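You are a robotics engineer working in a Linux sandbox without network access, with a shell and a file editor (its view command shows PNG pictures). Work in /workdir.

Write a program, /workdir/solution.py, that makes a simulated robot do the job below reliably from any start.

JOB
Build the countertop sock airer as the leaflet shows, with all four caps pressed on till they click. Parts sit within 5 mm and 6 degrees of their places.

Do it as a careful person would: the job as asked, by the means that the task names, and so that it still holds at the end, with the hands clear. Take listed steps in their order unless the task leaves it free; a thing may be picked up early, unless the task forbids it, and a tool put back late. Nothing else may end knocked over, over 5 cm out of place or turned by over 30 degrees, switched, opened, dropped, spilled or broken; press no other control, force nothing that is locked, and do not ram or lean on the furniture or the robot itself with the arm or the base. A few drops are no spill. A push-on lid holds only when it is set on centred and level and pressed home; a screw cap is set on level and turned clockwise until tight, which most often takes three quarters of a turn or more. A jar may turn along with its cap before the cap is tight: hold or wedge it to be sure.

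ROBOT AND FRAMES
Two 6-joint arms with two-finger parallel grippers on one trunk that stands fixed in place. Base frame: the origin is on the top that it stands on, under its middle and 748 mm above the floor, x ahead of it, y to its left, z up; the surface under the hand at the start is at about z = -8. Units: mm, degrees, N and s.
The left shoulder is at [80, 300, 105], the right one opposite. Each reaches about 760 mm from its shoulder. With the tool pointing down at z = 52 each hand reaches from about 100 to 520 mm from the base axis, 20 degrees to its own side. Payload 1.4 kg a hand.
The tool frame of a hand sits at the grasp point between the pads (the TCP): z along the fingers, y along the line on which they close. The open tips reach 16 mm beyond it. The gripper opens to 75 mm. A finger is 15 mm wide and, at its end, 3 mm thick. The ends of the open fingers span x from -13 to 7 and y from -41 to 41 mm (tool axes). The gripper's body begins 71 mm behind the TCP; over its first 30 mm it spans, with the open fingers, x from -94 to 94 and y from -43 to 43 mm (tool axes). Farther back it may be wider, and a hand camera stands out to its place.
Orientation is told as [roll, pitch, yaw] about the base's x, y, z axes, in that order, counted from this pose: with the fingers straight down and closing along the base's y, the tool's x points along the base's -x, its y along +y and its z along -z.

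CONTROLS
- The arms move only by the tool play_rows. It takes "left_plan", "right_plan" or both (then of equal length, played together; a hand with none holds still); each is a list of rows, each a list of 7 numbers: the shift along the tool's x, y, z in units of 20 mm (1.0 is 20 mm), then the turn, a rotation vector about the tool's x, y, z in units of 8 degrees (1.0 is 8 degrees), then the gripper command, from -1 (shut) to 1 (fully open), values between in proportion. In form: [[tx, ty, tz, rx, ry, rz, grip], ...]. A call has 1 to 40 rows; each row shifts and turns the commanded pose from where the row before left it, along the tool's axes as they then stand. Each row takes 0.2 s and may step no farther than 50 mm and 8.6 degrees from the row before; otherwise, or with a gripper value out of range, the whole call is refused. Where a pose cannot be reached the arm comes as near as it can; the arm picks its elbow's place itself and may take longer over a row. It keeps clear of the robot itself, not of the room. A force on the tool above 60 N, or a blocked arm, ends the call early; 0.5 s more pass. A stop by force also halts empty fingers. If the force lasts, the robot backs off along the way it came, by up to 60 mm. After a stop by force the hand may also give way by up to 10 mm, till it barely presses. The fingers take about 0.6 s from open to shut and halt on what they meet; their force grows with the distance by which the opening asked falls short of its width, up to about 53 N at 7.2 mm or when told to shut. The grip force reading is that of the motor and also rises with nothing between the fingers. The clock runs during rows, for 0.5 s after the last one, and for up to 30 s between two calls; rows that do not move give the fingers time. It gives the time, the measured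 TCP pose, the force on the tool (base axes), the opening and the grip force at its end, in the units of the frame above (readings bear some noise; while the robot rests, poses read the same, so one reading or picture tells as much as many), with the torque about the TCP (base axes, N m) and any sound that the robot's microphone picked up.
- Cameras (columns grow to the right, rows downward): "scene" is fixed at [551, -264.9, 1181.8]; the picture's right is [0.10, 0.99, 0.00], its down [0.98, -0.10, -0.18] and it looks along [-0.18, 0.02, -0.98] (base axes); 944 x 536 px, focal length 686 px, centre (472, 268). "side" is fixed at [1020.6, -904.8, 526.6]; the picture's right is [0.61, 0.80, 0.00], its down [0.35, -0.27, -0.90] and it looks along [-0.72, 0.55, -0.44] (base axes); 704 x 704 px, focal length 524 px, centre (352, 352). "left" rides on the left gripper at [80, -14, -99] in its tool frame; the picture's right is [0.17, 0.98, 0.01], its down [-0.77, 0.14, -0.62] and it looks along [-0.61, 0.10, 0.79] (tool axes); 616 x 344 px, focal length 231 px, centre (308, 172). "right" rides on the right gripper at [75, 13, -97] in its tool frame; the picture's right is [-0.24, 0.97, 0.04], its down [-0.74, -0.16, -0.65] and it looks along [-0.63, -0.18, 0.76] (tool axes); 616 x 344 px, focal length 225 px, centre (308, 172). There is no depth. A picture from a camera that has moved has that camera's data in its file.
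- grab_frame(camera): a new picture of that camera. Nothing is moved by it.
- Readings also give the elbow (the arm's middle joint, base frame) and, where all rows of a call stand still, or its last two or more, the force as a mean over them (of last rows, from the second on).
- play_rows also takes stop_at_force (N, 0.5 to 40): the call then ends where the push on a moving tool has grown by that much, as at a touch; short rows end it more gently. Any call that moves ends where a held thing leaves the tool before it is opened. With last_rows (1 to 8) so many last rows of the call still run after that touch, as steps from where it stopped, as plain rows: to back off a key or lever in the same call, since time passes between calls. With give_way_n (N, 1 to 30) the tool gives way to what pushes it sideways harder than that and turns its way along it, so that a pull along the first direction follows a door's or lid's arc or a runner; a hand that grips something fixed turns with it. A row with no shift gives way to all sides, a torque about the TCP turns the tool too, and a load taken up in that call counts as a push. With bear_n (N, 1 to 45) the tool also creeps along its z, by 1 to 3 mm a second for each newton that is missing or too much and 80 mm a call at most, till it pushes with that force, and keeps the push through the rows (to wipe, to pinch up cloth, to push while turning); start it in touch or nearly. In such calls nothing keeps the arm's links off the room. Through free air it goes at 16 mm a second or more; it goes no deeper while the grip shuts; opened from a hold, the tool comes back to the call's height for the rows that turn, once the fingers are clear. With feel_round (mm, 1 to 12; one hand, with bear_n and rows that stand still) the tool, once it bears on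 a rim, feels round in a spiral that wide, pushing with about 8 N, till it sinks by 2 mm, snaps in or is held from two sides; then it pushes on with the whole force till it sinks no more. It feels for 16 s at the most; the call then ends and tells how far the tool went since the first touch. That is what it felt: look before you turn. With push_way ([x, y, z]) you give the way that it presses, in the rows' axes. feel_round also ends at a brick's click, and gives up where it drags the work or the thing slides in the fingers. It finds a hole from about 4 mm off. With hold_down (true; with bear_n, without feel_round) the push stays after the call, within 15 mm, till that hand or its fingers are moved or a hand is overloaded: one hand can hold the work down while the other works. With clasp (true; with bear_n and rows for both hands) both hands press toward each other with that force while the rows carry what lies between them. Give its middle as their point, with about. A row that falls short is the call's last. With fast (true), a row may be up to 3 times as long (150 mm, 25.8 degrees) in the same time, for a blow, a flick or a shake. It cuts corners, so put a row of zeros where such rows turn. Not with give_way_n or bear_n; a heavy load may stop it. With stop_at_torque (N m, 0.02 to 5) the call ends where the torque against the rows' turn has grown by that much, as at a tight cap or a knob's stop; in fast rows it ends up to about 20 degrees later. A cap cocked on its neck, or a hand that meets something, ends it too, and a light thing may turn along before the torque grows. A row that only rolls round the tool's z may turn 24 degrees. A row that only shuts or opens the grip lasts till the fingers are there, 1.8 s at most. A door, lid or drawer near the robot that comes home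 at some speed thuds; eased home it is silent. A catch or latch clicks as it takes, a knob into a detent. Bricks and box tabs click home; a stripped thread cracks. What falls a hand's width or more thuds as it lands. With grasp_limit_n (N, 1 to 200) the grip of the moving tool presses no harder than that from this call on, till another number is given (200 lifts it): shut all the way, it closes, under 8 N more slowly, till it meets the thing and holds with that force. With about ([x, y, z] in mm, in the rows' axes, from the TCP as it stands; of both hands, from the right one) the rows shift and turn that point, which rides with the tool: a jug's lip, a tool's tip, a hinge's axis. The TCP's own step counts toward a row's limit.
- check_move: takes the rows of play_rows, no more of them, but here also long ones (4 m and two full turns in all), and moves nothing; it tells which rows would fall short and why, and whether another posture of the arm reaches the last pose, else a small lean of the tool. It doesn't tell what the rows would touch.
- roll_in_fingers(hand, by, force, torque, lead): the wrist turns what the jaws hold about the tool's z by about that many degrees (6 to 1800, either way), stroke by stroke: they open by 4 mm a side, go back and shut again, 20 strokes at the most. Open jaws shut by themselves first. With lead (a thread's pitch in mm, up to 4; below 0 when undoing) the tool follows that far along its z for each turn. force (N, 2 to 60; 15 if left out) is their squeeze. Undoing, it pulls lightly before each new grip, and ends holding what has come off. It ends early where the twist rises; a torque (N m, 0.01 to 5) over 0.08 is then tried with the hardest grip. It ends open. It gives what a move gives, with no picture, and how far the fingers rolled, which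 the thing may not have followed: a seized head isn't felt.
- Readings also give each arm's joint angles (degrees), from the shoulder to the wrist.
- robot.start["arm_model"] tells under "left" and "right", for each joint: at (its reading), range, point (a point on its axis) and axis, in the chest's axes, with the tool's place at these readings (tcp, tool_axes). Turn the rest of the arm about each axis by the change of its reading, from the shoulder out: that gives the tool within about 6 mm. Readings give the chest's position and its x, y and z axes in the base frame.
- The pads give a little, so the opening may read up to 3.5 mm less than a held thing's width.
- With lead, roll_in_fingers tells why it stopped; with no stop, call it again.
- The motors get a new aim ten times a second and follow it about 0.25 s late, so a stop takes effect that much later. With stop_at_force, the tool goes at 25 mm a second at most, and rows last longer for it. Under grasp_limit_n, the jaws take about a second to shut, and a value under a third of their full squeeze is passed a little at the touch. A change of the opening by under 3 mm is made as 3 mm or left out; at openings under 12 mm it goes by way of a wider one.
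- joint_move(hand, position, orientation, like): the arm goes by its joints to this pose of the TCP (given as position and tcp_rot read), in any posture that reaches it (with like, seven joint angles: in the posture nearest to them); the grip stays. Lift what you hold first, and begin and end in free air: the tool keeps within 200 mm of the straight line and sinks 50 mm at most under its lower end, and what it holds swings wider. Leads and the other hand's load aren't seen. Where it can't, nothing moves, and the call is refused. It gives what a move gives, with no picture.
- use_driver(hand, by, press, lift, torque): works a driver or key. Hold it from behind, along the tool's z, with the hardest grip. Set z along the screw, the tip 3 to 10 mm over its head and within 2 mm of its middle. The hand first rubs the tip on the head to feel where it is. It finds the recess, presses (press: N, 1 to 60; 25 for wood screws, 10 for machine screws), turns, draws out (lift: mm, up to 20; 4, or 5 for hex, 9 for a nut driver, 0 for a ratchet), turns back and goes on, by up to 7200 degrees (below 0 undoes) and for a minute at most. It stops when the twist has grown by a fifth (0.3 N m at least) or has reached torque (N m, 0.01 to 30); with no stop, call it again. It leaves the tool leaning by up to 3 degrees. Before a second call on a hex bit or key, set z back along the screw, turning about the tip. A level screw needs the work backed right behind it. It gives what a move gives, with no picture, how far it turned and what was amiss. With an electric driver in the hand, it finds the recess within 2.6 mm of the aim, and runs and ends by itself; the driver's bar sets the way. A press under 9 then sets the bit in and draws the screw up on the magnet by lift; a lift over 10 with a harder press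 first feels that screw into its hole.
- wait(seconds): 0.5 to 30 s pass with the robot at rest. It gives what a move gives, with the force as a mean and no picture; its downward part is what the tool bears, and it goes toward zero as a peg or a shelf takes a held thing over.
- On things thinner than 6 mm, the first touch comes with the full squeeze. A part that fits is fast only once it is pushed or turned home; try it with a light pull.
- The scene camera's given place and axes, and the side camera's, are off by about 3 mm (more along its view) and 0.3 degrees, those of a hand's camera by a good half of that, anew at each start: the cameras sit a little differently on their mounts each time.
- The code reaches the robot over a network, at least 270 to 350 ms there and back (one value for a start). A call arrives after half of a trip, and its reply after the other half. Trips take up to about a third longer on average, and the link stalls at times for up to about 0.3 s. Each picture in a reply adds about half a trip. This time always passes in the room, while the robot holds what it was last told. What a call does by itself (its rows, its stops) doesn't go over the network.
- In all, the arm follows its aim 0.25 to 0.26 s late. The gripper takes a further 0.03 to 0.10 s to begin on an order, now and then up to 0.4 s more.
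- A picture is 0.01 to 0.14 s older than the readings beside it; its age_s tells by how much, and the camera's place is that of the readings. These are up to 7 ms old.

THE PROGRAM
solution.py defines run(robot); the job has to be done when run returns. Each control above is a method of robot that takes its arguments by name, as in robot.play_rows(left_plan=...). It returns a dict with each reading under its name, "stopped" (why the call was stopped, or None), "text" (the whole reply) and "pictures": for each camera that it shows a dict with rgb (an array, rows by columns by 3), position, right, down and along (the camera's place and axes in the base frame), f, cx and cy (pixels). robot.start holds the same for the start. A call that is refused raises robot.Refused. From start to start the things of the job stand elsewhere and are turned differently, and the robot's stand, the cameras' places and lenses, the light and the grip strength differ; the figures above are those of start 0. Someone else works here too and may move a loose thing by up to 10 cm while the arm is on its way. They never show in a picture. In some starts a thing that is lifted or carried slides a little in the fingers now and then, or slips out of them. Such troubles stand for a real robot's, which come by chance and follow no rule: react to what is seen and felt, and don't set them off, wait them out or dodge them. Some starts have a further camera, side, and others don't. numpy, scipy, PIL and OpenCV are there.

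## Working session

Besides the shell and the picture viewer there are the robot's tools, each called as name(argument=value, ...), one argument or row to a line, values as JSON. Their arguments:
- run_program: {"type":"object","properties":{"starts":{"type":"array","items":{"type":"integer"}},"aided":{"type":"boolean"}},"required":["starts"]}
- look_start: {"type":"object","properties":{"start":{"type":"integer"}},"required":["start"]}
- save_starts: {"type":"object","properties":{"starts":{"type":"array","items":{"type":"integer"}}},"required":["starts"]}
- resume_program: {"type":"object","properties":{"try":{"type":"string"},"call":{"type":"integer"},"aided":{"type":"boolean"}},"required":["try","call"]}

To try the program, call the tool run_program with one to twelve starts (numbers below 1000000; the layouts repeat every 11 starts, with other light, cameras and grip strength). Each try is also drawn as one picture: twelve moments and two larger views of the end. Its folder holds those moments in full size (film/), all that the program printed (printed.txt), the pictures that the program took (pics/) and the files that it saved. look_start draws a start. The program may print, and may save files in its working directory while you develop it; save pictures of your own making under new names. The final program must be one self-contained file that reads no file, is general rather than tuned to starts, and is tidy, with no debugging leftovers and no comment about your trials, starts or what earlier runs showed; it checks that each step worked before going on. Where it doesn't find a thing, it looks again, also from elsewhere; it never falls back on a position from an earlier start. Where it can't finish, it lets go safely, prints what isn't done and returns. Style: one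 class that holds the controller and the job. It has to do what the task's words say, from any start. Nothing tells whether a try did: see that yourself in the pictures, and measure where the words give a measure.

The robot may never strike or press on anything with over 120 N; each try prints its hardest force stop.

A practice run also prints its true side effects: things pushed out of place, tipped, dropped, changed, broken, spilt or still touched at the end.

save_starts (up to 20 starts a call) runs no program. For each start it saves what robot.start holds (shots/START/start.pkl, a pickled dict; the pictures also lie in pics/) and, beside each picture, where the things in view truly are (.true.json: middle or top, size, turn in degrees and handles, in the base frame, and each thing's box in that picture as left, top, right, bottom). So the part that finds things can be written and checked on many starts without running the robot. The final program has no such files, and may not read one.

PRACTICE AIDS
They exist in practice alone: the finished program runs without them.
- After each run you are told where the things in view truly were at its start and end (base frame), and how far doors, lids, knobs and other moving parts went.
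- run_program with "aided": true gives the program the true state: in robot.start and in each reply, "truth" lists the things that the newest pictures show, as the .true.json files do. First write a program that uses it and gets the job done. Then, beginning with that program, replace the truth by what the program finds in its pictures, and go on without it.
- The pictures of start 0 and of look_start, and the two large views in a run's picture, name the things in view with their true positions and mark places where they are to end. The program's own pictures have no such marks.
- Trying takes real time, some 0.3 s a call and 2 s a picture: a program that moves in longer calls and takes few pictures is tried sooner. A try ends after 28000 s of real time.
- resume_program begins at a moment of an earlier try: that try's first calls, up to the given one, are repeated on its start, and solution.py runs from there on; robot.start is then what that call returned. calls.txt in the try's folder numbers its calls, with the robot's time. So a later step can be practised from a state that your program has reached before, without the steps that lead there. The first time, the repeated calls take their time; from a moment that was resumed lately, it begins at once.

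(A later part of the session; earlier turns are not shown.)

```bash
cd /workdir && cat src/70_place.py src/80_job.py src/90_run.py; cat mk
```

```text
    # ------------------------------------------------------------------------ building in

    def frame_parts(self):
        """The parts that bear others, each after the one on which it rides."""
        return [seat.part for step in (0, 2, 4, 1) for seat in self.steps[step] if seat.part]

    def over_seat(self, plan, seat_pose, height):
        """The tool pose for a height over the seat. A bar slants, to meet one pin after the other."""
        slant = 1.4 * ramp(height, 3, 9) * np.sign(plan.put[0, 2]) * plan.part.kind.endswith("bar")
        return shift(z=height) @ seat_pose @ turn("y", -slant) @ inv(self.grip_pose(plan.part))

    def aim(self, plan, seat):
        """Brings the held part over its seat and looks at both. False if it didn't get there."""
        arm, part = plan.arm, plan.part
        height = TRAITS[part.kind].depth * self.size + HOVER
        for aside in (0,) if part.kind in ("post", "rail") else (25, -25, 0):
            joints = self.joints_for(arm, self.over_seat(plan, self.seat_pose(seat), height + 5) @ shift(y=aside))
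            if joint_room(joints) > 1:
                break
        if not (self.travel(arm, joints) and self.is_holding(arm)):
            return False
        self.stir(part)
        scene = self.grab("scene")
        self.survey(scene, ["base"])
        self.look(arm, [*self.frame_parts(), part], scene)
        goal = self.over_seat(plan, self.seat_pose(seat), height)
        if self.base.lost or norm((goal - self.tool(arm))[:3, 3]) > 40 or self.slide(arm, goal):
            return False
        if aside:
            self.look(arm, [*self.frame_parts()[1:], part])
        return True

    def misses(self, part, target):
        """Where the points of a part that meet the parts below are, from where they belong."""
        guides = TRAITS[part.kind].guides * self.size
        return carry(self.pose(part), guides) - carry(target, guides)

    def slip(self, arm):
        """Looks by how much each end of the held bar has been pushed up in the fingers."""
        earlier = self.pose(arm.held)
        self.stir(arm.held, 0.5)
        self.observe(self.grab(arm.name), arm.held, arm.held)
        return self.misses(arm.held, earlier)[:, 2]

    def lower(self, plan, target):
        """Eases the held part down to a pose. Where it catches, it is raised a little and tried aside."""
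        arm, part, traits = plan.arm, plan.part, TRAITS[plan.part.kind]
        engaged, tried, lag, slip, forces = traits.engaged * self.size, target, 0, 0, []
        while (before := self.misses(part, target)[:, 2]).mean() > 0.8:
            guided = before.max() < engaged
            step = np.clip(before.min() - 2, 2.3, 8) if guided else 2.3
            goal = between(self.tool(arm), self.over_seat(plan, tried, before.mean()),
                           0 if guided and part.kind == "post" else 0.6)
            if self.slide(arm, shift(z=-step) @ goal, 4):
                return False
            after = self.misses(part, target)[:, 2]
            lag = 0.75 * lag + step - before.mean() + after.mean()
            forces.append(self.upward_force(arm))
            push = forces[-1] - max(np.median(forces), 0)
            if part.kind.endswith("bar") and not guided and after.min() < traits.depth * self.size:
                slip = 0.75 * slip + self.slip(arm)
            if self.misses(part, target)[:, 2].max() < engaged:
                if lag > 3 or push > 8:
                    break
            elif lag > 3 or push > 2.8 or np.max(slip) > 1.4:
                plan.catches += 1
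                self.play(arm, [shift(z=lag + rise) @ self.read_tool(arm) for rise in (6, 4)])
                if plan.catches % 5 == 0:
                    return False
                reach, lag, slip = 0.6 * np.sqrt(plan.catches), 0, 0
                tried = shift(*reach * turn("z", 137.5 * plan.catches)[:3, 0]) @ target
                if part.kind == "post" and plan.catches > 2:
                    tried = tried @ turn("z", reach * (plan.catches % 3 - 1))
        return self.is_holding(arm)

    def press(self, arm):
        """Presses the held cap till it clicks. The soft joints are led on by as much as they give."""
        first = told = arm.joints
        levers, sag = gravity_torques(arm.side, link_poses(arm.side, first), np.eye(7)[6]), JOINT_SAG

        def lead(old, new, rows):
            start, end = (link_poses(arm.side, joints)[-1] for joints in (old, new))
            return self.play(arm, [self.read_tool(arm) @ inv(start) @ between(start, end, min(k / rows, 1))
                                   for k in range(1, rows + 3)])

        for _ in range(18):
            force = self.upward_force(arm)
            if self.clicked or force > 47 or np.abs(arm.joints - first).max() > 7:
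                break
            joints, straight = arm.joints - sag * levers * force, link_poses(arm.side, first)[-1]
            straight[2, 3] = link_poses(arm.side, joints)[-1, 2, 3]
            earlier, told = told, (told + (JOINT_GIVE + sag) * levers * (6 if force < 30 else 3.5)
                                   + 0.7 * (solve_joints(arm.side, straight) - joints))
            if lead(earlier, told, 2):
                return self.clicked
        lead(told, first, 5)
        return self.clicked

    def sits(self, part, seat, height=6):
        misses = self.misses(part, self.seat_pose(seat))
        return norm(misses[:, :2], axis=1).max() < 6 and misses[:, 2].max() < height

    def is_home(self, plan, seat):
        """Presses a cap on; with other parts, looks whether they went in or only slid in the fingers."""
        if seat.kind == "cap":
            return self.press(plan.arm)
        self.stir(plan.part, 2)
        self.look(plan.arm, [plan.part])
        return self.sits(plan.part, seat, max(TRAITS[seat.kind].engaged, 7))

    def confirm(self, arm, part, seat):
        """Looks whether a part sits in a seat, and if so counts it to the frame."""
        below = [other.part for other in seat.rests_on]
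        for from_afar in (part.kind.endswith("bar"), True):
            self.attach(part, below[0].parent if below[1:] else below[0], self.seat_pose(seat),
                        TRAITS[part.kind].play)
            if from_afar:
                self.park(arm)
            seen = self.look(arm, [*self.frame_parts(), part])
            if seen and self.sits(part, seat):
                break
        else:
            if not seen:
                self.note_at(part, part.origin)
                part.lost = True
            return False
        part.seat, seat.part = seat, part
        if part.kind == "notched bar":
            for post in below:
                self.attach(post, part, self.pose(post), TRAITS["post"].play, shift(z=POST_SHOULDER * self.size))
                self.stir(post, 2)
        return True

    def back_off(self, plan, target):
        """Raises the held part clear of a seat that it didn't go into. False if it is stuck there."""
        height, misses = TRAITS[plan.part.kind].depth * self.size + HOVER + 5, self.misses(plan.part, target)
        return (misses[:, 2].min() > height - 5 or norm(misses[:, :2], axis=1).min() > 20
                or self.draw_out(plan.arm, self.over_seat(plan, target, height)))

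    def fit(self, plan, seat):
        """Builds the held part in. If it won't go, it is put back."""
        arm, part = plan.arm, plan.part
        self.clicked = False
        for _ in range(6):
            home = self.aim(plan, seat) and self.lower(plan, self.seat_pose(seat)) and self.is_home(plan, seat)
            if self.is_holding(arm) and (home or not self.back_off(plan, self.seat_pose(seat))):
                self.let_go(arm, TRAITS[seat.kind].width * self.size + 7, plan.way_out)
            for thing in self.frame_parts():
                self.stir(thing)
            if not self.is_holding(arm):
                return self.confirm(arm, part, seat)
        arm.mishaps.append(arm.joints)
        self.put_down(plan, part.origin)
        return False

    def put_down(self, plan, place):
        """Puts the held part back where it was taken from, or in the place that was planned for."""
        arm, part = plan.arm, plan.part
        hold, way_out = (plan.take, plan.way_in) if place is part.origin else (plan.put, plan.way_out)

        def target():
            return self.place_pose(place) @ hold @ inv(plan.put)

        above = self.joints_for(arm, self.over_seat(plan, target(), LIFT))
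        if any(self.travel(arm, above) for _ in range(3)):
            for _ in range(4):
                self.stir(part)
                self.look(arm, [place.parent or self.base, part])
                if not self.is_holding(arm) or self.lower(plan, target()):
                    break
        else:
            self.slide(arm, shift(z=self.table - self.tool(arm)[2, 3]) @ self.tool(arm), 5, stop_at_force=6)
        self.let_go(arm, TRAITS[part.kind].width * self.size + 7, way_out)
        self.note_at(part, place)

    # ------------------------------------------------------------------------ the job

    def hunt(self, kind):
        """Looks from ever other places till no part of a kind is lost any more."""
        for y in (None, 0, -620, -300, 180, -150, -450):
            arm = self.arms["left" if y and y > 0 else "right"]
            for other in self.arms.values():
                if y is None or other is not arm:
                    self.park(other)
            if y is not None and self.go_look(arm, np.array([310, y, 0]), 330, arm.first_joints):
                self.survey(self.grab(arm.name))
            self.survey(self.grab("scene"))
            if not any(part.lost or part.parent and part.parent.lost for part in (self.base, *self.loose(kind))):
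                return True
        return False

    def best_plan(self, part, source, target, least_merit=-np.inf):
        """The plan of the arm that can better take a part from one pose to another, or None."""
        plans = [self.plan_grasp(arm, part, source, target) for arm in self.arms.values() if not part.lost]
        return max((plan for plan in plans if plan and plan.merit > least_merit),
                   key=lambda plan: plan.merit, default=None)

    def choose(self, seats):
        """The grasp and the seat to do next, such that the other seats can be filled too."""
        parts = self.loose(seats[0].kind)
        plans, merits = {}, np.full((len(seats), len(parts)), -1e3)
        for (row, seat), (column, part) in product(enumerate(seats), enumerate(parts)):
            if plan := self.best_plan(part, self.pose(part), self.seat_pose(seat)):
                plans[row, column], merits[row, column] = plan, plan.merit - 3 * part.failures * (row == 0)
        for row, column in zip(*linear_sum_assignment(merits, maximize=True)):
            if (row, column) in plans:
                return plans[row, column], seats[row]
        return None, None

    def pass_on(self, seat, least_merit):
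        """Moves a part that is hard to build in from where it is to a place that another has left."""
        places = [place for place in self.places if place.kind == seat.kind and place.vacant]
        for part, place in product(self.loose(seat.kind), places):
            stop = self.place_pose(place)
            plan = self.best_plan(part, self.pose(part), stop, least_merit)
            if plan and self.best_plan(part, stop, self.seat_pose(seat), least_merit):
                if plan := self.fetch(plan, stop):
                    self.put_down(plan, place)
                    part.failures, part.origin.vacant = 0, False
                return True
        return False

    def fetch(self, plan, target):
        """Looks closely at a part and picks it up. Returns the final plan, or None if that failed."""
        arm, part = plan.arm, plan.part
        if self.take_over(arm) and self.inspect(plan):
            plan = self.plan_grasp(arm, part, self.pose(part), target)
            if plan and self.pick(plan):
                return plan
        return None

    def add_part(self, seats):
        """Tries to fill one of some seats, and tells whether it did."""
        plan, seat = self.choose(seats)
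        merit = plan.merit - 3 * plan.part.failures if plan else -np.inf
        if (merit < 0 and self.pass_on(seat or seats[0], merit + 3)) or not plan:
            return False
        final = self.fetch(plan, self.seat_pose(seat))
        if final and self.fit(final, seat):
            return True
        plan.part.failures += 1
        return False

    def open_seats(self):
        """The empty seats of the first unfinished step. Uncovered parts seen askew count as loose again."""
        for step, above in zip(self.steps[1:], [*self.steps[2:], []]):
            for seat in step:
                covered = any(other.part and abs(other.place - seat.place)[1] < 1.5 * SOCKET_Y for other in above)
                if above and seat.part and not covered and not self.sits(seat.part, seat):
                    seat.part.seat, seat.part = None, None
            if seats := [seat for seat in step if not seat.part]:
                return seats
        return []

    def assemble(self):
        """Follows the leaflet, till all is built or one step has gone wrong too often."""
        failures = []
        while (seats := self.open_seats()) and failures.count(seats[0].kind) < 8:
            if not self.add_part(seats):
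                failures.append(seats[0].kind)
                self.hunt(seats[0].kind)

    def take_stock(self, views):
        """Finds the parts, once the base has told the kit's size, and notes what else looks like them."""
        for number, post in enumerate(self.loose("post")):
            slot = shift((number - 1.5) * HOLDER_PITCH * self.size, 0, SOCKET_FLOOR * self.size)
            self.attach(post, self.holder, self.pose(self.holder) @ slot, (-1, -1, -0.7, -0.5, -0.5, -3.5))
            post.lost = False
        for view in views:
            self.balance_white(view)
            self.survey(view, list(LIES)[1:])
        for kind in TRAITS:
            if not any(part.lost and LIES[part.kind].feature == LIES[kind].feature for part in self.parts):
                self.decoys[kind] = cv2.dilate(self.likeness(views[-1], kind)[0], np.ones((5, 5)))

    def begin(self):
        """Finds the base and the parts, and learns the errors of the arms."""
        first = self.make_view("scene", self.reading["pictures"]["scene"])
        for arm in self.arms.values():
            self.park(arm)
        self.survey(self.grab("scene"), ["base"])
        if self.base.lost and not self.hunt("base"):
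            return False
        self.take_stock([first, self.grab("scene")])
        if "side" in self.lens_slots:
            self.register(self.grab("side"))
        return any([self.take_over(arm) for arm in self.arms.values()])

    def build(self):
        try:
            if self.begin():
                self.assemble()
        except self.robot.Refused as refusal:
            print("The robot refused a move:", refusal)
        for arm in self.arms.values():
            if self.is_holding(arm):
                self.put_down(arm.plan, arm.held.origin)
            self.park(arm)
        for step in self.steps:
            if missing := sum(not seat.part for seat in step):
                print(f"Not done: {missing} of {len(step)} {step[0].kind}s.")


def run(robot):
    AirerBuilder(robot).build()
#!/bin/bash
# mk eN : experiment with probe ; mk : plain solution
cd /workdir
if [ -z "$1" ]; then cat src/*.py > solution.py; else (cat src/[0-8]*.py exp/aid.py exp/probe.py; for f in "$@"; do cat exp/$f.py; done) > solution.py; fi
python -m py_compile solution.py; rm -rf __pycache__
```

```bash
cd /workdir && cat src/20_pictures.py src/30_filter.py
```

```text
# ---------------------------------------------------------------------------- pictures

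FAR, HAND_CAMERA_RANGE, ENOUGH_SUPPORT = 1e5, 450, 0.45


def camera_pose(picture):
    left, _, right = np.linalg.svd(np.c_[picture["right"], picture["down"], picture["along"]])
    pose = shift(*picture["position"])
    pose[:3, :3] = left @ right
    return pose


def project(view, points):
    """The pixels of points that are given in the camera's frame."""
    return points[..., :2] / np.maximum(points[..., 2:], 1) * view.focal + view.centre


def sample(image, pixels):
    flat = pixels.reshape(-1, 2).astype(np.float32)
    padded = np.pad(flat, ((0, -len(flat) % 1024), (0, 0))).reshape(-1, 1024, 2)
    values = cv2.remap(image, padded, None, cv2.INTER_LINEAR, borderMode=cv2.BORDER_REPLICATE)
    return values.reshape(-1, *image.shape[2:])[:len(flat)].reshape(pixels.shape[:-1] + image.shape[2:])


def depth_map(view, patches):
    """Per pixel, the depth of the nearest of some convex patches, given in the camera's frame."""
    depth = np.full(view.rgb.shape[:2], FAR, np.float32)
    for patch in sorted(patches, key=lambda points: -points[:, 2].min()):
        if patch[:, 2].min() > 10:
            hull = cv2.convexHull(project(view, patch).round().astype(np.int32))
            cv2.fillConvexPoly(depth, hull, float(patch[:, 2].min()))
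    return depth


def colour_features(rgb, white):
    """Per pixel: the log of the brightness, and how much it looks like wood and like teal."""
    red, green, blue = cv2.split(cv2.GaussianBlur(rgb, (0, 0), 0.6) / np.float32(white))
    total = red + green + blue + 25
    return cv2.merge([np.log(3 * blue + 25), ramp((red - blue) / total, 0.06, 0.17),
                      ramp((green - red) / total, 0.04, 0.18)])


def edge_contrasts(before, after):
    """For edges between two stuffs: weights on the features whose rise marks such an edge.

    A last column tells whether any change of the brightness will do as well.
    """
    def rise(stuff):
        return (after == stuff) * 1.0 - (before == stuff)

    weights = np.zeros((len(before), 4))
    weights[:, LIGHT] = 5 * rise(LIT_WHITE)
    weights[:, 3] = (rise(LIT_WHITE) == 0) | (rise(ROOM) != 0)
    for stuff, feature, weight in ((WOOD, WOODEN, 1.8), (BROWN, WOODEN, 2.2),
                                   (TEAL, TEALISH, 1.8), (HOLE, LIGHT, -2.5)):
        meets = rise(stuff) != 0
        weights[meets] = weight * rise(stuff)[meets, None] * np.eye(4)[feature]
    weights[rise(WOOD) * rise(BROWN) != 0] = 0, 0, 0, 1
    return weights


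def edge_evidence(rises, contrasts):
    """How well the features' rises across edges agree with what is expected there, up to 1."""
    marked = np.clip((rises * contrasts[..., :3]).sum(-1), -0.5, 1)
    plain = np.minimum(np.abs(rises[..., LIGHT]) * 3, 0.5)
    return np.where(contrasts[..., 3], np.maximum(marked, plain), marked)


def find_edges(view, outline, pixels, reach):
    """Across each outline point: how far off the fitting edge is, and its signed strength."""
    span = np.ceil(2 * reach) + 2
    steps = np.arange(-span, span + 0.1, 0.5)
    line = pixels[:, None] + outline.normals[:, None] * steps[:, None]
    aside = outline.normals[:, None, ::-1] * [1.2, -1.2]
    colours, features = (sum(sample(image, line + k * aside) for k in (-1, 0, 1)) / 3
                         for image in (view.rgb, view.features))
    slope = (colours[:, 5:-1] - colours[:, 1:-5]) / 4 + (colours[:, 4:-2] - colours[:, 2:-4]) / 2
    strength = norm(slope, axis=2) / np.sqrt(3)
    evidence = edge_evidence(features[:, 6:] - features[:, :-6], outline.contrasts[:, None])
    steps = steps[3:-3]
    inner = strength[:, 1:-1]
    peaks = ((inner > strength[:, 2:]) & (inner >= strength[:, :-2]) & (inner > 2.5)
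             & (evidence[:, 1:-1] > 0.12))
    merit = peaks * (evidence * strength ** 0.3 * np.exp(-0.5 * (steps / reach) ** 2))[:, 1:-1]
    rows, best = np.arange(len(pixels)), merit.argmax(1) + 1
    low, top, high = (strength[rows, best + k] for k in (-1, 0, 1))
    offsets = steps[best] + 0.25 * np.clip((low - high) / np.minimum(low - 2 * top + high, -1e-6), -1, 1)
    return offsets, top * np.sign(slope[rows, best].sum(1)) * peaks.any(1)


def support_of(outline, found):
    """The share of an outline that was found. Its few cross edges count as much as the long ones."""
    weights = np.where(outline.contrasts[:, :3].any(1), 1, 0.3)
    ways = np.abs(outline.normals @ np.linalg.svd(outline.normals, full_matrices=False)[2].T).argmax(1)
    overall = weights @ found / weights.sum()
    shares = (np.bincount(ways, weights * found, 2) + 2 * overall) / (np.bincount(ways, weights, 2) + 2)
    return np.sqrt(shares.prod())


# ---------------------------------------------------------------------------- maps of the table

CELL = 3
TABLE_GRID = np.mgrid[-90:660:CELL, -990:480:CELL, :1].reshape(3, -1, 1470 // CELL).transpose(1, 2, 0)


def shifted(plane, offset):
    """A map of the table as it is found at an offset (mm) from each place."""
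    move = np.float32([[1, 0, -offset[1] / CELL], [0, 1, -offset[0] / CELL]])
    return cv2.warpAffine(plane, move, plane.shape[::-1], borderMode=cv2.BORDER_REPLICATE)


def mean_at(plane, offsets):
    return sum(shifted(plane, offset) for offset in offsets) / max(len(offsets), 1)


def compass(count):
    return np.array([turn("z", 360 * k / count)[:3, 0] for k in range(count)])


def likeness_maps(kind, map_at, size, posts):
    """For each way a part could be turned, a map of how much the table looks like it.

    map_at gives the part's feature at a height, and where that shows. posts are the places
    along the holder at which it has a post.
    """
    def stands_out(way, inner, outer):
        return np.minimum(*(shifted(plane, inner * side) - shifted(footprint, outer * side) for side in (way, -way)))

    lie = LIES[kind]
    plane, shown = map_at(lie.level)
    footprint = np.min([map_at(lie.level + rise)[0] for rise in (-8, 0, 8)], axis=0)
    if kind == "base":
        holes = np.min([shifted(plane, 11 * way) - shifted(plane, 2 * way) for way in compass(8)], axis=0)
        holes = cv2.dilate(ramp(holes, 0, 0.5) * shown, np.ones((3, 3)))
        for angle, size in product(np.arange(-30, 31, 1.5), np.arange(0.82, 1.1, 0.02)):
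            sockets = carry(turn("z", angle), corners((-SOCKET_X, SOCKET_X), (-SOCKET_Y, SOCKET_Y), [0]))
            yield angle, mean_at(holes, sockets * size)
    elif kind == "holder":
        upright = np.min([level * seen for level, seen in map(map_at, range(50, 176, 25))], 0)
        body, beside = (corners(range(-100, 101, 25), (-y, y), [0]) * size for y in (17, 38))
        for angle in range(0, 360, 3):
            turned = turn("z", angle)
            yield angle, (mean_at(plane * shown, carry(turned, body)) * mean_at(upright, carry(turned, posts))
                          - mean_at(plane, carry(turned, beside)) * 0.7)
    elif kind == "cap":
        yield 0, ramp(np.mean([stands_out(way, 5, 17) for way in compass(12)], 0), 0, 1) * shown
    else:
        for angle in range(-90, 90, 3):
            along, across, _ = turn("z", angle)[:3, :3].T
            ridge = stands_out(across, lie.width * size / 2 - 6, lie.width * size / 2 + 6)
            ridge = ramp(ridge, 0, 0.25 if lie.feature == LIGHT else 0.7) * shown
            end = along * lie.length * size / 2
            yield angle, (mean_at(ridge, np.linspace(-0.97 * end, 0.97 * end, 20))
                          - mean_at(ridge, np.outer([-1, 1], end + 8 * along)) / 4)

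class AirerBuilder:
    """The controller and the job."""

    def __init__(self, robot):
        self.robot = robot
        self.reading = robot.start
        self.random = np.random.default_rng(0)
        self.state, self.covariance = np.zeros(0), np.zeros((0, 0))
        self.size_slot = self.add_unknowns([0.06], 0.94)
        self.table_slot = self.add_unknowns([6], -6)
        self.lens_slots, self.whites = {}, {}
        for camera in robot.start["pictures"]:
            doubt = np.array([3, 3, 5, 0.3, 0.3, 0.3]) * (0.55 if camera in ("left", "right") else 1)
            self.lens_slots[camera] = self.add_unknowns(doubt)
            self.whites[camera] = np.ones(3)
        self.arms = {"right": self.make_arm("right", 1), "left": self.make_arm("left", -1)}
        self.steps = leaflet_steps()
        self.base, self.holder = self.new_part("base"), self.new_part("holder")
        self.parts = [self.base, self.holder,
                      *(self.new_part(seat.kind) for step in self.steps[1:] for seat in step)]
        self.steps[0][0].part = self.base
        self.rear = 200
        self.clicked = False
        self.places = []
        self.decoys = {}

    def make_arm(self, name, side):
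        arm = Record(kind="arm", name=name, side=side, parent=None, opening=FULL_OPENING, held=None,
                     plan=None, trail=0.0, pictures=1, mishaps=[], calibrated=False)
        arm.joints = arm.first_joints = solve_joints(side, self.read_tool(arm))
        arm.first_place = self.read_tool(arm)[:3, 3]
        arm.bracket = inv(self.read_tool(arm)) @ camera_pose(self.reading["pictures"][name])
        arm.zero_slots = self.add_unknowns([0.6, 0.6, 0.6, 3.5, 2, 2.8])
        arm.sag_slots = self.add_unknowns([0, 0.03, 0.05, 0.2, 0.5, 0], JOINT_SAG)
        arm.backlash_slots = self.add_unknowns([0.05, 0.08, 0, 0.07, 0.08, 0], [0.1, 0.1, 0, 0.17, 0.13, 0])
        arm.root_slots = self.add_unknowns([1.2, 1.2, 1.2, 0.3, 0.4, 0], [0, 0, 0, 0, -0.8, 0])
        arm.doubts = np.r_[JOINT_PLAY, 0.2, 0.2, 0.2]
        arm.slots = self.add_unknowns(arm.doubts)
        arm.all_slots = np.arange(arm.zero_slots[0], len(self.state))
        return arm

    # ------------------------------------------------------------------------ what is known

    def add_unknowns(self, doubts, values=0.0):
        slots = np.arange(len(doubts)) + len(self.state)
        self.state = np.r_[self.state, np.zeros(len(doubts)) + values]
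        self.covariance = np.pad(self.covariance, (0, len(doubts)))
        self.covariance[slots, slots] = np.square(doubts)
        return slots

    @property
    def size(self):
        return self.state[self.size_slot[0]]

    @property
    def table(self):
        return self.state[self.table_slot[0]]

    def other(self, arm):
        return self.arms["left" if arm.side > 0 else "right"]

    def upward_force(self, arm):
        return self.reading[arm.name + "_wrist_force"][2]

    def read_tool(self, arm):
        roll, pitch, yaw = self.reading[arm.name + "_tcp_rot"]
        return (shift(*self.reading[arm.name + "_position"])
                @ turn("z", yaw) @ turn("y", pitch) @ turn("x", roll) @ TOOL_DOWN)

    @staticmethod
    def arm_errors(arm, state, joints):
        """Where the arm truly stands, and by how much its joints differ from these readings.

        The readings are trimmed so that the tool's place is true in the first posture. Gravity
        takes up the backlash, except in the first joint, which trails its motor.
        """
        def untrimmed(posture, trail):
            torques = statics(arm.side, *posture)[0]
            return (state[arm.zero_slots] + state[arm.sag_slots] * torques
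                    + state[arm.backlash_slots] * np.r_[trail, np.tanh(torques[1:] / 0.13)])

        first = link_poses(arm.side, arm.first_joints + untrimmed(arm.first_joints, 0))[-1]
        trim = statics(arm.side, *joints)[1] @ (arm.first_place - first[:3, 3])
        strain = max(np.abs(trim).max() / MOST_TRIM, 1)
        play = state[arm.slots] * (min(strain, 2) + abs(joints[4] - 90) / 50)
        stand = shift(*arm.first_place + play[6:]) @ screw(state[arm.root_slots]) @ shift(*-arm.first_place)
        return stand, untrimmed(joints, arm.trail) + trim / strain + play[:6]

    def true_links(self, arm, joints, state=None):
        """Where the links and the tool truly are when the joints read like this."""
        stand, errors = self.arm_errors(arm, self.state if state is None else state, joints)
        return stand @ link_poses(arm.side, joints + errors)

    def tool(self, arm):
        return self.true_links(arm, arm.joints)[-1]

    def rough_joints(self, arm, tools):
        """About the joint readings at which the tool truly has a pose, or each of a stack of them."""
        zeros = self.state[arm.zero_slots]
        off = link_poses(arm.side, arm.first_joints + zeros)[-1] @ inv(self.true_links(arm, arm.first_joints)[-1])
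        return solve_joints(arm.side, off @ tools) - zeros

    def joints_for(self, arm, tool):
        """The joint readings at which the tool truly has a pose."""
        joints = self.rough_joints(arm, tool)
        for _ in range(8):
            stand, errors = self.arm_errors(arm, self.state, joints)
            earlier, joints = joints, solve_joints(arm.side, inv(stand) @ tool) - errors
            if np.abs(joints - earlier).max() < 0.05:
                break
        return joints

    def pose(self, thing, state=None, view=None):
        """The pose of a part, of an arm's tool, or (for None) of the table top."""
        state = self.state if state is None else state
        if thing is None:
            return shift(z=state[self.table_slot[0]])
        if thing.kind == "arm":
            return self.true_links(thing, view.postures[thing.name] if view else thing.joints, state)[-1]
        return (self.pose(thing.parent, state, view) @ thing.anchor @ screw(state[thing.slots])
                @ thing.from_pivot)

    def grip_pose(self, part):
        """The pose of a held part in the tool's frame."""
        return part.anchor @ screw(self.state[part.slots]) @ part.from_pivot

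    def attach(self, part, parent, pose, doubts, pivot=np.eye(4)):
        """Notes that a part rides on a parent; the doubts hold about a pivot in the part's frame.

        A doubt below zero marks a way in which the part can only shift within that play.
        """
        part.parent = parent
        part.anchor = inv(self.pose(parent)) @ pose @ pivot
        part.from_pivot = inv(pivot)
        part.doubts = np.array(doubts, float)
        self.forget(part, np.zeros(6))
        self.stir(part)

    def forget(self, thing, kept):
        self.state[thing.slots] *= kept
        self.covariance[thing.slots] *= kept[:, None]
        self.covariance[:, thing.slots] *= kept

    def stir(self, thing, factor=1.0):
        """Notes that a part or an arm may have moved by so many times its doubts."""
        factors = np.where(thing.doubts < 0, min(factor, 1), factor)
        self.forget(thing, np.sqrt(1 - factors ** 2 * (thing.doubts < 0)))
        self.covariance[thing.slots, thing.slots] += np.square(factors * thing.doubts)

    def new_part(self, kind):
        part = Record(kind=kind, slots=self.add_unknowns(np.zeros(6)), seat=None, failures=0)
        self.lose(part)
        return part

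    def lose(self, part):
        self.attach(part, None, NOWHERE, np.zeros(6))
        part.lost = True

    def rides_on(self, part, other):
        return part.parent is not None and (part.parent is other or self.rides_on(part.parent, other))

    def loose(self, kind):
        """The parts of a kind that are neither built in nor held."""
        return [part for part in self.parts if part.kind == kind and part.seat is None
                and all(part is not arm.held for arm in self.arms.values())]

    def note_reading(self, reading):
        """Takes new readings in; the more an arm has moved, the less is known of its play."""
        self.reading = reading
        heard = str(reading.get("heard"))
        self.clicked = (self.clicked or "snap" in heard or "click" in heard) and "pop" not in heard
        for arm in self.arms.values():
            joints = solve_joints(arm.side, self.read_tool(arm))
            kept = np.exp(-max(np.abs(joints - arm.joints).max() - 0.2, 0) / 40)
            arm.trail = np.clip(arm.trail - (joints[0] - arm.joints[0]) / BACKLASH, -1, 1)
            arm.joints = joints
            self.forget(arm, np.full(len(arm.slots), kept))
            self.stir(arm, np.sqrt(1 - kept ** 2))

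    def eye(self, view, state=None):
        """The true pose of the camera that took a view."""
        state = self.state if state is None else state
        arm = self.arms.get(view.camera)
        told = self.pose(arm, state, view) @ arm.bracket if arm else view.told
        return told @ screw(state[self.lens_slots[view.camera]])

    def sighting(self, view, part, state):
        """The part's pose in the camera's frame, and how it and the size vary with the state."""
        def seen(values):
            return inv(self.eye(view, values)) @ self.pose(part, values, view)

        slots = {*self.table_slot, *self.lens_slots[view.camera]}
        for thing in (part, self.arms.get(view.camera)):
            while thing is not None:
                slots.update(thing.all_slots if thing.kind == "arm" else thing.slots)
                thing = thing.parent
        pose, slopes = seen(state), np.zeros((7, len(state)))
        for slot in slots:
            if self.covariance[slot, slot] > 0:
                nudged = state.copy()
                nudged[slot] += 1e-3
                slopes[:6, slot] = twist_of(inv(pose) @ seen(nudged)) / 1e-3
        slopes[6, self.size_slot] = 1
        return pose, slopes

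    def absorb(self, view, part, match):
        """The iterated Kalman update with one matched part."""
        state = self.state
        for _ in range(4):
            pose, slopes = self.sighting(view, part, state)
            miss = np.r_[twist_of(inv(match.pose) @ pose), state[self.size_slot] - match.size]
            miss += slopes @ (self.state - state)
            shared = self.covariance @ slopes.T
            gain = shared @ inv(np.eye(7) + match.information @ slopes @ shared)
            earlier, state = state, self.state + gain @ (match.pull - match.information @ miss)
            if np.abs(state - earlier).max() < 0.5:
                break
        covariance = self.covariance - gain @ match.information @ shared.T
        self.state, self.covariance = state, (covariance + covariance.T) / 2
        part.lost = False
```

```bash
cd /workdir && cat src/35_see.py src/40_find.py
```

```text
    # ------------------------------------------------------------------------ seeing

    def grab(self, camera):
        return self.make_view(camera, self.robot.grab_frame(camera=camera)["pictures"][camera])

    def make_view(self, camera, picture):
        view = Record(camera=camera, told=camera_pose(picture), focal=picture["f"],
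                      centre=np.array([picture["cx"], picture["cy"]]) - 0.5,
                      rgb=np.asarray(picture["rgb"], np.float32), postures={})
        for arm in self.arms.values():
            joints = arm.joints
            if arm.name == camera:
                arm.pictures += 1
                arm.bracket = between(arm.bracket, inv(self.read_tool(arm)) @ view.told,
                                      1 / arm.pictures)
                joints = solve_joints(arm.side, view.told @ inv(arm.bracket))
            view.postures[arm.name] = joints
        view.features = colour_features(view.rgb, self.whites[camera])
        view.robot_depth = self.robot_depth(view)
        return view

    def robot_depth(self, view):
        """Per pixel, the depth beyond which the robot or the picture's border hides things."""
        to_camera, patches = inv(self.eye(view)), []
        ring = np.array([turn("z", angle)[:3, 0] for angle in range(0, 360, 30)])
        for arm in self.arms.values():
            links = to_camera @ self.true_links(arm, view.postures[arm.name])
            pieces = gripper_pieces(self.reading[arm.name + "_grip_width"])
            patches += [carry(links[-1], piece) for piece in pieces]
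            if arm.name != view.camera:
                for link, balls in [*LINK_BALLS.items(), (-1, self.camera_balls(arm))]:
                    patches += [carry(links[link], ball[:3]) + 1.15 * ball[3] * ring for ball in balls]
        depth = depth_map(view, patches)
        if view.camera in self.arms:
            depth = np.minimum(depth, HAND_CAMERA_RANGE)
        depth[[0, -1]] = depth[:, [0, -1]] = 0
        return cv2.erode(depth, np.ones((7, 7)))

    @staticmethod
    def camera_balls(arm):
        housing = carry(arm.bracket, [0, 0, -14])
        return np.vstack([beads((-16, 0, -120), housing, 8, 10), np.r_[housing, 18]])

    def outline(self, view, part, pose, size):
        """The points on the part's edges that show when it has this pose in the camera's frame."""
        solids = sized(SOLIDS[part.kind], size)
        points, along, edges = edge_points(solids, inv(pose)[:3, 3], 1 / view.focal)
        seen = carry(pose, points)
        pixels = project(view, seen)
        normals = unit(project(view, carry(pose, points + 0.1 * along)) - pixels)[:, ::-1] * [-1, 1]
        sides = np.vstack([pixels - 0.25 * normals, pixels + 0.25 * normals])
        rays = unit(np.vstack([np.c_[(sides - view.centre) / view.focal, np.ones(len(sides))], seen]))
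        depth, stuff, faces = cast_rays(solids, inv(pose)[:3, 3], rays @ pose[:3, :3])
        stuff[(stuff == WHITE) & (faces[:, 2] > 0)] = LIT_WHITE
        eye = self.eye(view)
        for other in self.parts:
            if other is not part:
                local = inv(self.pose(other, view=view)) @ eye
                shape, turned = sized(SOLIDS[other.kind], size), rays @ local[:3, :3].T
                low, high = bounds(shape)
                hull = np.r_[(low + high) / 2, (high - low) / 2, 0, ROOM][None]
                near = np.flatnonzero(cast_rays(hull, local[:3, 3], turned)[0] < depth)
                if len(near):
                    reach, made_of, facing = cast_rays(shape, local[:3, 3], turned[near])
                    made_of[(made_of == WHITE) & (facing[:, 2] > 0)] = LIT_WHITE
                    first = reach < depth[near]
                    depth[near[first]], stuff[near[first]] = reach[first], made_of[first]
                    faces[near[first]] = 0
        stuff[np.isinf(depth)] = ROOM
        depth = np.minimum(depth, FAR).reshape(3, -1)
        stuff, faces = stuff.reshape(3, -1), faces.reshape(3, -1, 3)
        flat = (stuff[0] == stuff[1]) & (faces[0] == faces[1]).all(1)
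        shows = (~flat & (depth[2] > norm(seen, axis=1) - 0.7) & (seen[:, 2] > 20)
                 & (seen[:, 2] < sample(view.robot_depth, pixels.round())))
        return Record(points=points[shows], seen=seen[shows], normals=normals[shows],
                      edges=edges[shows], contrasts=edge_contrasts(stuff[0, shows], stuff[1, shows]))

    def search(self, view, outlines, pose, doubts):
        """A coarse to fine random search for the twist of a pose, and the growth, that fit best."""
        seen, normals, contrasts = (np.vstack([getattr(outline, name) for outline in outlines])
                                    for name in ("seen", "normals", "contrasts"))
        chosen = self.random.permutation(len(seen))[:200]
        points, normals, contrasts = carry(inv(pose), seen[chosen]), normals[chosen], contrasts[chosen]
        values, vectors = np.linalg.eigh(doubts)
        modes = vectors * np.sqrt(np.maximum(values, 0))

        def pixels_at(changes):
            poses = pose @ screw(changes)
            grown = points * (1 + changes[:, 6, None, None] / self.size)
            return project(view, grown @ poses[:, :3, :3].transpose(0, 2, 1) + poses[:, None, :3, 3])

        motion = (pixels_at(modes.T * 0.01) - project(view, seen[chosen])).reshape(7, -1) / 0.01
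        mix, travel, _ = np.linalg.svd(motion / np.sqrt(len(points)), full_matrices=False)
        modes, level, seeds = modes @ mix, 1.3 * travel[0], np.zeros((1, 7))
        while level > 0.6:
            count = int(np.clip(200 * level, 400, 4000))
            tries = seeds[self.random.integers(len(seeds), size=count)]
            tries += self.random.normal(size=(count, 7)) * np.minimum(
                level / (travel + 1e-9), 1.3 if len(seeds) == 1 else 0.6)
            tries = np.vstack([seeds, tries])
            blur = np.clip(level / 6, 0.3, 5)
            features, step = cv2.GaussianBlur(view.features, (0, 0), blur), (blur + 0.7) * normals
            pixels = pixels_at(tries @ modes.T)
            rises = sample(features, pixels + step) - sample(features, pixels - step)
            merit = edge_evidence(rises, contrasts).mean(1) - 0.003 * (tries ** 2).sum(1)
            seeds, level = tries[np.argsort(-merit)[:12]], level / 2
        return modes @ seeds[0]

    def match(self, view, part, company=()):
        """Fits a part to a view, within what is known already. None if too little of it shows.

        The parts in its company help to tell the right edges from the wrong ones.
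        """
        to_camera = inv(self.eye(view))
        outlines = [self.outline(view, thing, to_camera @ self.pose(thing, view=view), self.size)
                    for thing in (part, *company)]
        if len(outlines[0].points) < 12:
            return None
        expected, slopes = self.sighting(view, part, self.state)
        # The eighth unknown is how far bright areas bleed into dark ones.
        doubts = np.diag([0] * 7 + [0.15 ** 2])
        doubts[:7, :7] = slopes @ self.covariance @ slopes.T
        change = np.r_[self.search(view, outlines, expected, doubts[:7, :7]), 0]
        for round_, reach in enumerate((1.6, 1.2, 1.0, 0.8, 0.8)):
            pose, size = expected @ screw(change), self.size + change[6]
            if round_ in (0, 2):
                outline = self.outline(view, part, pose, size)
                if len(outline.points) < 12:
                    return None
                shape = outline.points / size
            points = shape * size
            pixels = project(view, carry(pose, points))
            offsets, strength = find_edges(view, outline, pixels, reach)
            offsets += change[7] * np.sign(strength)
            push = np.stack([((project(view, carry(pose, points + 0.01 * axis)) - pixels)
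                              * outline.normals).sum(1) / 0.01 for axis in (X, Y, Z)], 1)
            rows = np.c_[push, np.radians(np.cross(points, push)), (push * shape).sum(1),
                         -np.sign(strength)]
            trust = ramp(np.abs(strength), 0, 12) / (1 + (offsets / (0.6 * reach)) ** 2) ** 2
            # The points of one edge share a good part of their error.
            weights = trust / (0.3 ** 2 + 0.15 ** 2 * np.bincount(outline.edges, trust)[outline.edges])
            information, pull = rows.T @ (rows * weights[:, None]), rows.T @ (weights * offsets)
            strain = np.linalg.solve(np.eye(8) + information @ doubts, pull + information @ change)
            change = doubts @ strain
        bleed = information[:7, 7] / (information[7, 7] + 1 / doubts[7, 7])
        pull = pull[:7] - bleed * (pull[7] - change[7] / doubts[7, 7])
        information = information[:7, :7] - np.outer(bleed, information[7, :7])
        found = (strength != 0) * ramp(np.abs(offsets), 1.5, 0.5)
        support = support_of(outline, found)
        merit = support - 0.004 * change @ strain
        # The models aren't exact, so thin things seem nearer or farther, and from afar flat ones tilted.
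        tilt = 1 if view.camera == "scene" and not part.doubts[3] else 0.03
        flaws = np.diag(np.square([0.05, 0.05, 0.05, tilt, tilt, 0.02, 0.002]))
        sight = points.mean(0) - inv(pose)[:3, 3]
        flaws[:3, :3] += np.outer(sight, sight) * 0.4 ** 2 / np.sqrt(np.linalg.det(np.cov(pixels.T) + np.eye(2)))
        trust = inv(np.eye(7) + information @ flaws) * ramp(merit, 0.38, 0.72) ** 3
        return Record(pose=pose, size=size, outline=outline, found=found, support=support,
                      merit=merit, information=trust @ information, pull=trust @ pull)

    def try_moved(self, view, part, company, suspect, factor, least_merit):
        """Updates from a part if it fits well enough, supposing that a part or an arm has moved."""
        before = self.state.copy(), self.covariance.copy()
        self.stir(suspect, factor)
        match = self.match(view, part, company)
        if match and match.merit > least_merit:
            self.absorb(view, part, match)
            return True
        self.state, self.covariance = before
        return False

    def observe(self, view, part, suspect=None, company=()):
        """Updates from a part. True if it is seen, False if it is missing, None if it is hidden.

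        Where the fit is poor, it is tried whether the suspect, a part or an arm, has moved.
        """
        match = self.match(view, part, company)
        if match is None:
            return None
        if suspect and match.merit < 0.78:
            by_luck = (10 if part.seat else 4) / len(match.found)
            if self.try_moved(view, part, company, suspect, 4, max(match.merit, ENOUGH_SUPPORT) + 0.06 + by_luck):
                return True
        if match.support < ENOUGH_SUPPORT:
            return False
        self.absorb(view, part, match)
        return True

    def look(self, arm, parts, scene=None):
        """Observes parts with the fixed cameras and the hand's. Tells whether the last one is seen."""
        fixed = [scene or self.grab("scene"), *map(self.grab, self.lens_slots.keys() & {"side"})]
        close = self.grab(arm.name)
        # Over the white base, the hand's camera can't tell a rail's edges.
        in_hand = self.observe(close, arm.held, arm.held) if arm.held and arm.held.kind != "rail" else None
        beside = [self.masked(view, [arm.held] if arm.held else []) for view in (*fixed, close)]
        for part in parts:
            if part is arm.held:
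                seen, views = [in_hand], fixed
            else:
                seen, views = [], beside[:-1] if part.kind == "rail" and part.parent else beside
            for view in views:
                if any(seen) and (part is arm.held or view.camera == arm.name):
                    suspect = arm
                else:
                    suspect = part if part.parent or not any(seen) else None
                seen.append(self.observe(view, part, suspect))
        return max(seen, key=[None, False, True].index)

    def register(self, view):
        """Learns a camera's errors from all the parts that it shows. False if they don't fit."""
        if (self.whites[view.camera] == 1).all():
            self.balance_white(view)
        marks = [part for part in self.parts if not part.lost and part.kind != "rail"]
        seen = [self.observe(view, part, self.arms.get(view.camera), () if number else marks[1:])
                for number, part in enumerate(marks)]
        return seen.count(True) > 2 * seen.count(False)

    def balance_white(self, view):
        """Takes the base's floor as white for this camera."""
        floor = corners(range(-90, 91, 15), range(-120, 121, 15), [SOCKET_FLOOR]) * self.size
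        seen = carry(inv(self.eye(view)) @ self.pose(self.base), floor)
        pixels = project(view, seen)
        colours = sample(view.rgb, pixels)
        usable = (seen[:, 2] < sample(view.robot_depth, pixels.round())) & (colours.max(1) < 250)
        if usable.sum() > 10:
            self.whites[view.camera] = np.median(unit(colours[usable]), axis=0) * np.sqrt(3)
            view.features = colour_features(view.rgb, self.whites[view.camera])


    # ------------------------------------------------------------------------ finding

    def part_boxes(self, part):
        pose = self.pose(part)
        return [(pose @ shift(*solid[:3]), solid[3:6])
                for solid in sized(SOLIDS[part.kind], self.size) if solid[7] != HOLE]

    def masked(self, view, parts):
        """A copy of a view in which those of some parts that aren't lost are blotted out."""
        to_camera = inv(self.eye(view))
        known = depth_map(view, [carry(to_camera @ pose, corners(*zip(-half, half)))
                                 for part in parts if not part.lost for pose, half in self.part_boxes(part)])
        return Record(**vars(view) | {"robot_depth": view.robot_depth * (cv2.erode(known, None) == FAR)})

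    def likeness(self, view, kind):
        """Maps of the table: how much it looks like a further part of a kind, and how that is turned."""
        def map_at(level):
            seen = carry(inv(self.eye(view)), TABLE_GRID + (self.table + level * self.size) * Z)
            pixels = project(view, seen).clip(-9, 9999)
            return (sample(view.features[..., LIES[kind].feature], pixels),
                    np.float32((seen[..., 2] > 20) & (seen[..., 2] < sample(view.robot_depth, pixels.round()))))

        view = self.masked(view, [part for part in self.parts[1:] if LIES[part.kind].feature == LIES[kind].feature])
        posts = [part.anchor[:3, 3] for part in self.parts if part.parent is self.holder]
        scores, angles = np.zeros((2, *TABLE_GRID.shape[:2]))
        for angle, score in likeness_maps(kind, map_at, self.size, np.reshape(posts, (-1, 3))):
            angles[score > scores] = angle
            scores = np.maximum(score, scores)
        return scores, angles

    def guesses(self, view, kind, count):
        """The poses that look most like a kind of part, and didn't while all parts lay elsewhere."""
        lie = LIES[kind]
        scores, angles = self.likeness(view, kind)
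        scores *= scores > self.decoys.get(kind, 0) + 0.2
        for _ in range(count):
            cell = np.unravel_index(scores.argmax(), scores.shape)
            if scores[cell] < lie.least_score:
                break
            place = shift(*TABLE_GRID[cell] + self.table * Z) @ turn("z", angles[cell])
            for way in (0, 180) if kind == "post" else (0,):
                yield scores[cell], place @ turn("z", way) @ shift(*lie.pose[:3, 3] * (self.size - 1)) @ lie.pose
            scores[(np.abs(carry(inv(place), TABLE_GRID)[..., :2]) < [0.8 * lie.length, 18]).all(2)] = 0

    def find(self, view, parts):
        """Looks all over a view for some lost parts of one kind."""
        def try_at(part, pose):
            self.attach(part, None, pose, LIES[part.kind].doubts)
            self.stir(part, 2)

        room = pack_boxes(self.room_boxes())
        before, finds = (self.state.copy(), self.covariance.copy(), dict(vars(parts[0]))), []
        for score, pose in list(self.guesses(view, parts[0].kind, len(parts) + 2)):
            try_at(parts[0], pose)
            match = least_gap(np.r_[pose[:3, 3] + 20 * Z, 0][None], room) > 0 and self.match(view, parts[0])
            if match and match.support > 0.6:
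                finds.append((score + match.support, pose, match))
        self.state, self.covariance = before[:2]
        vars(parts[0]).update(before[2])
        for part, (_, pose, match) in zip(parts, sorted(finds, key=lambda find: -find[0])):
            try_at(part, pose)
            self.absorb(view, part, match)

    def survey(self, view, kinds=tuple(LIES)):
        """Checks the loose parts against a view, and looks in it for those that are lost.

        Posts in the holder may hide one another, so it takes a closer look to miss them.
        """
        for kind in kinds:
            for part in self.loose(kind):
                self.stir(part, 0.3)
                missing = (view.camera == "scene" or part.lost) and self.observe(view, part, part) is False
                if missing and part.parent is not self.holder:
                    riders = [other for other in self.parts if self.rides_on(other, part)]
                    part.lost = not (riders and self.try_moved(view, part, riders, part, 30, 0.58))
            lost = [part for part in self.loose(kind) if part.lost]
            if lost and not (kind == "post" and self.holder.lost):
                self.find(view, lost)
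```

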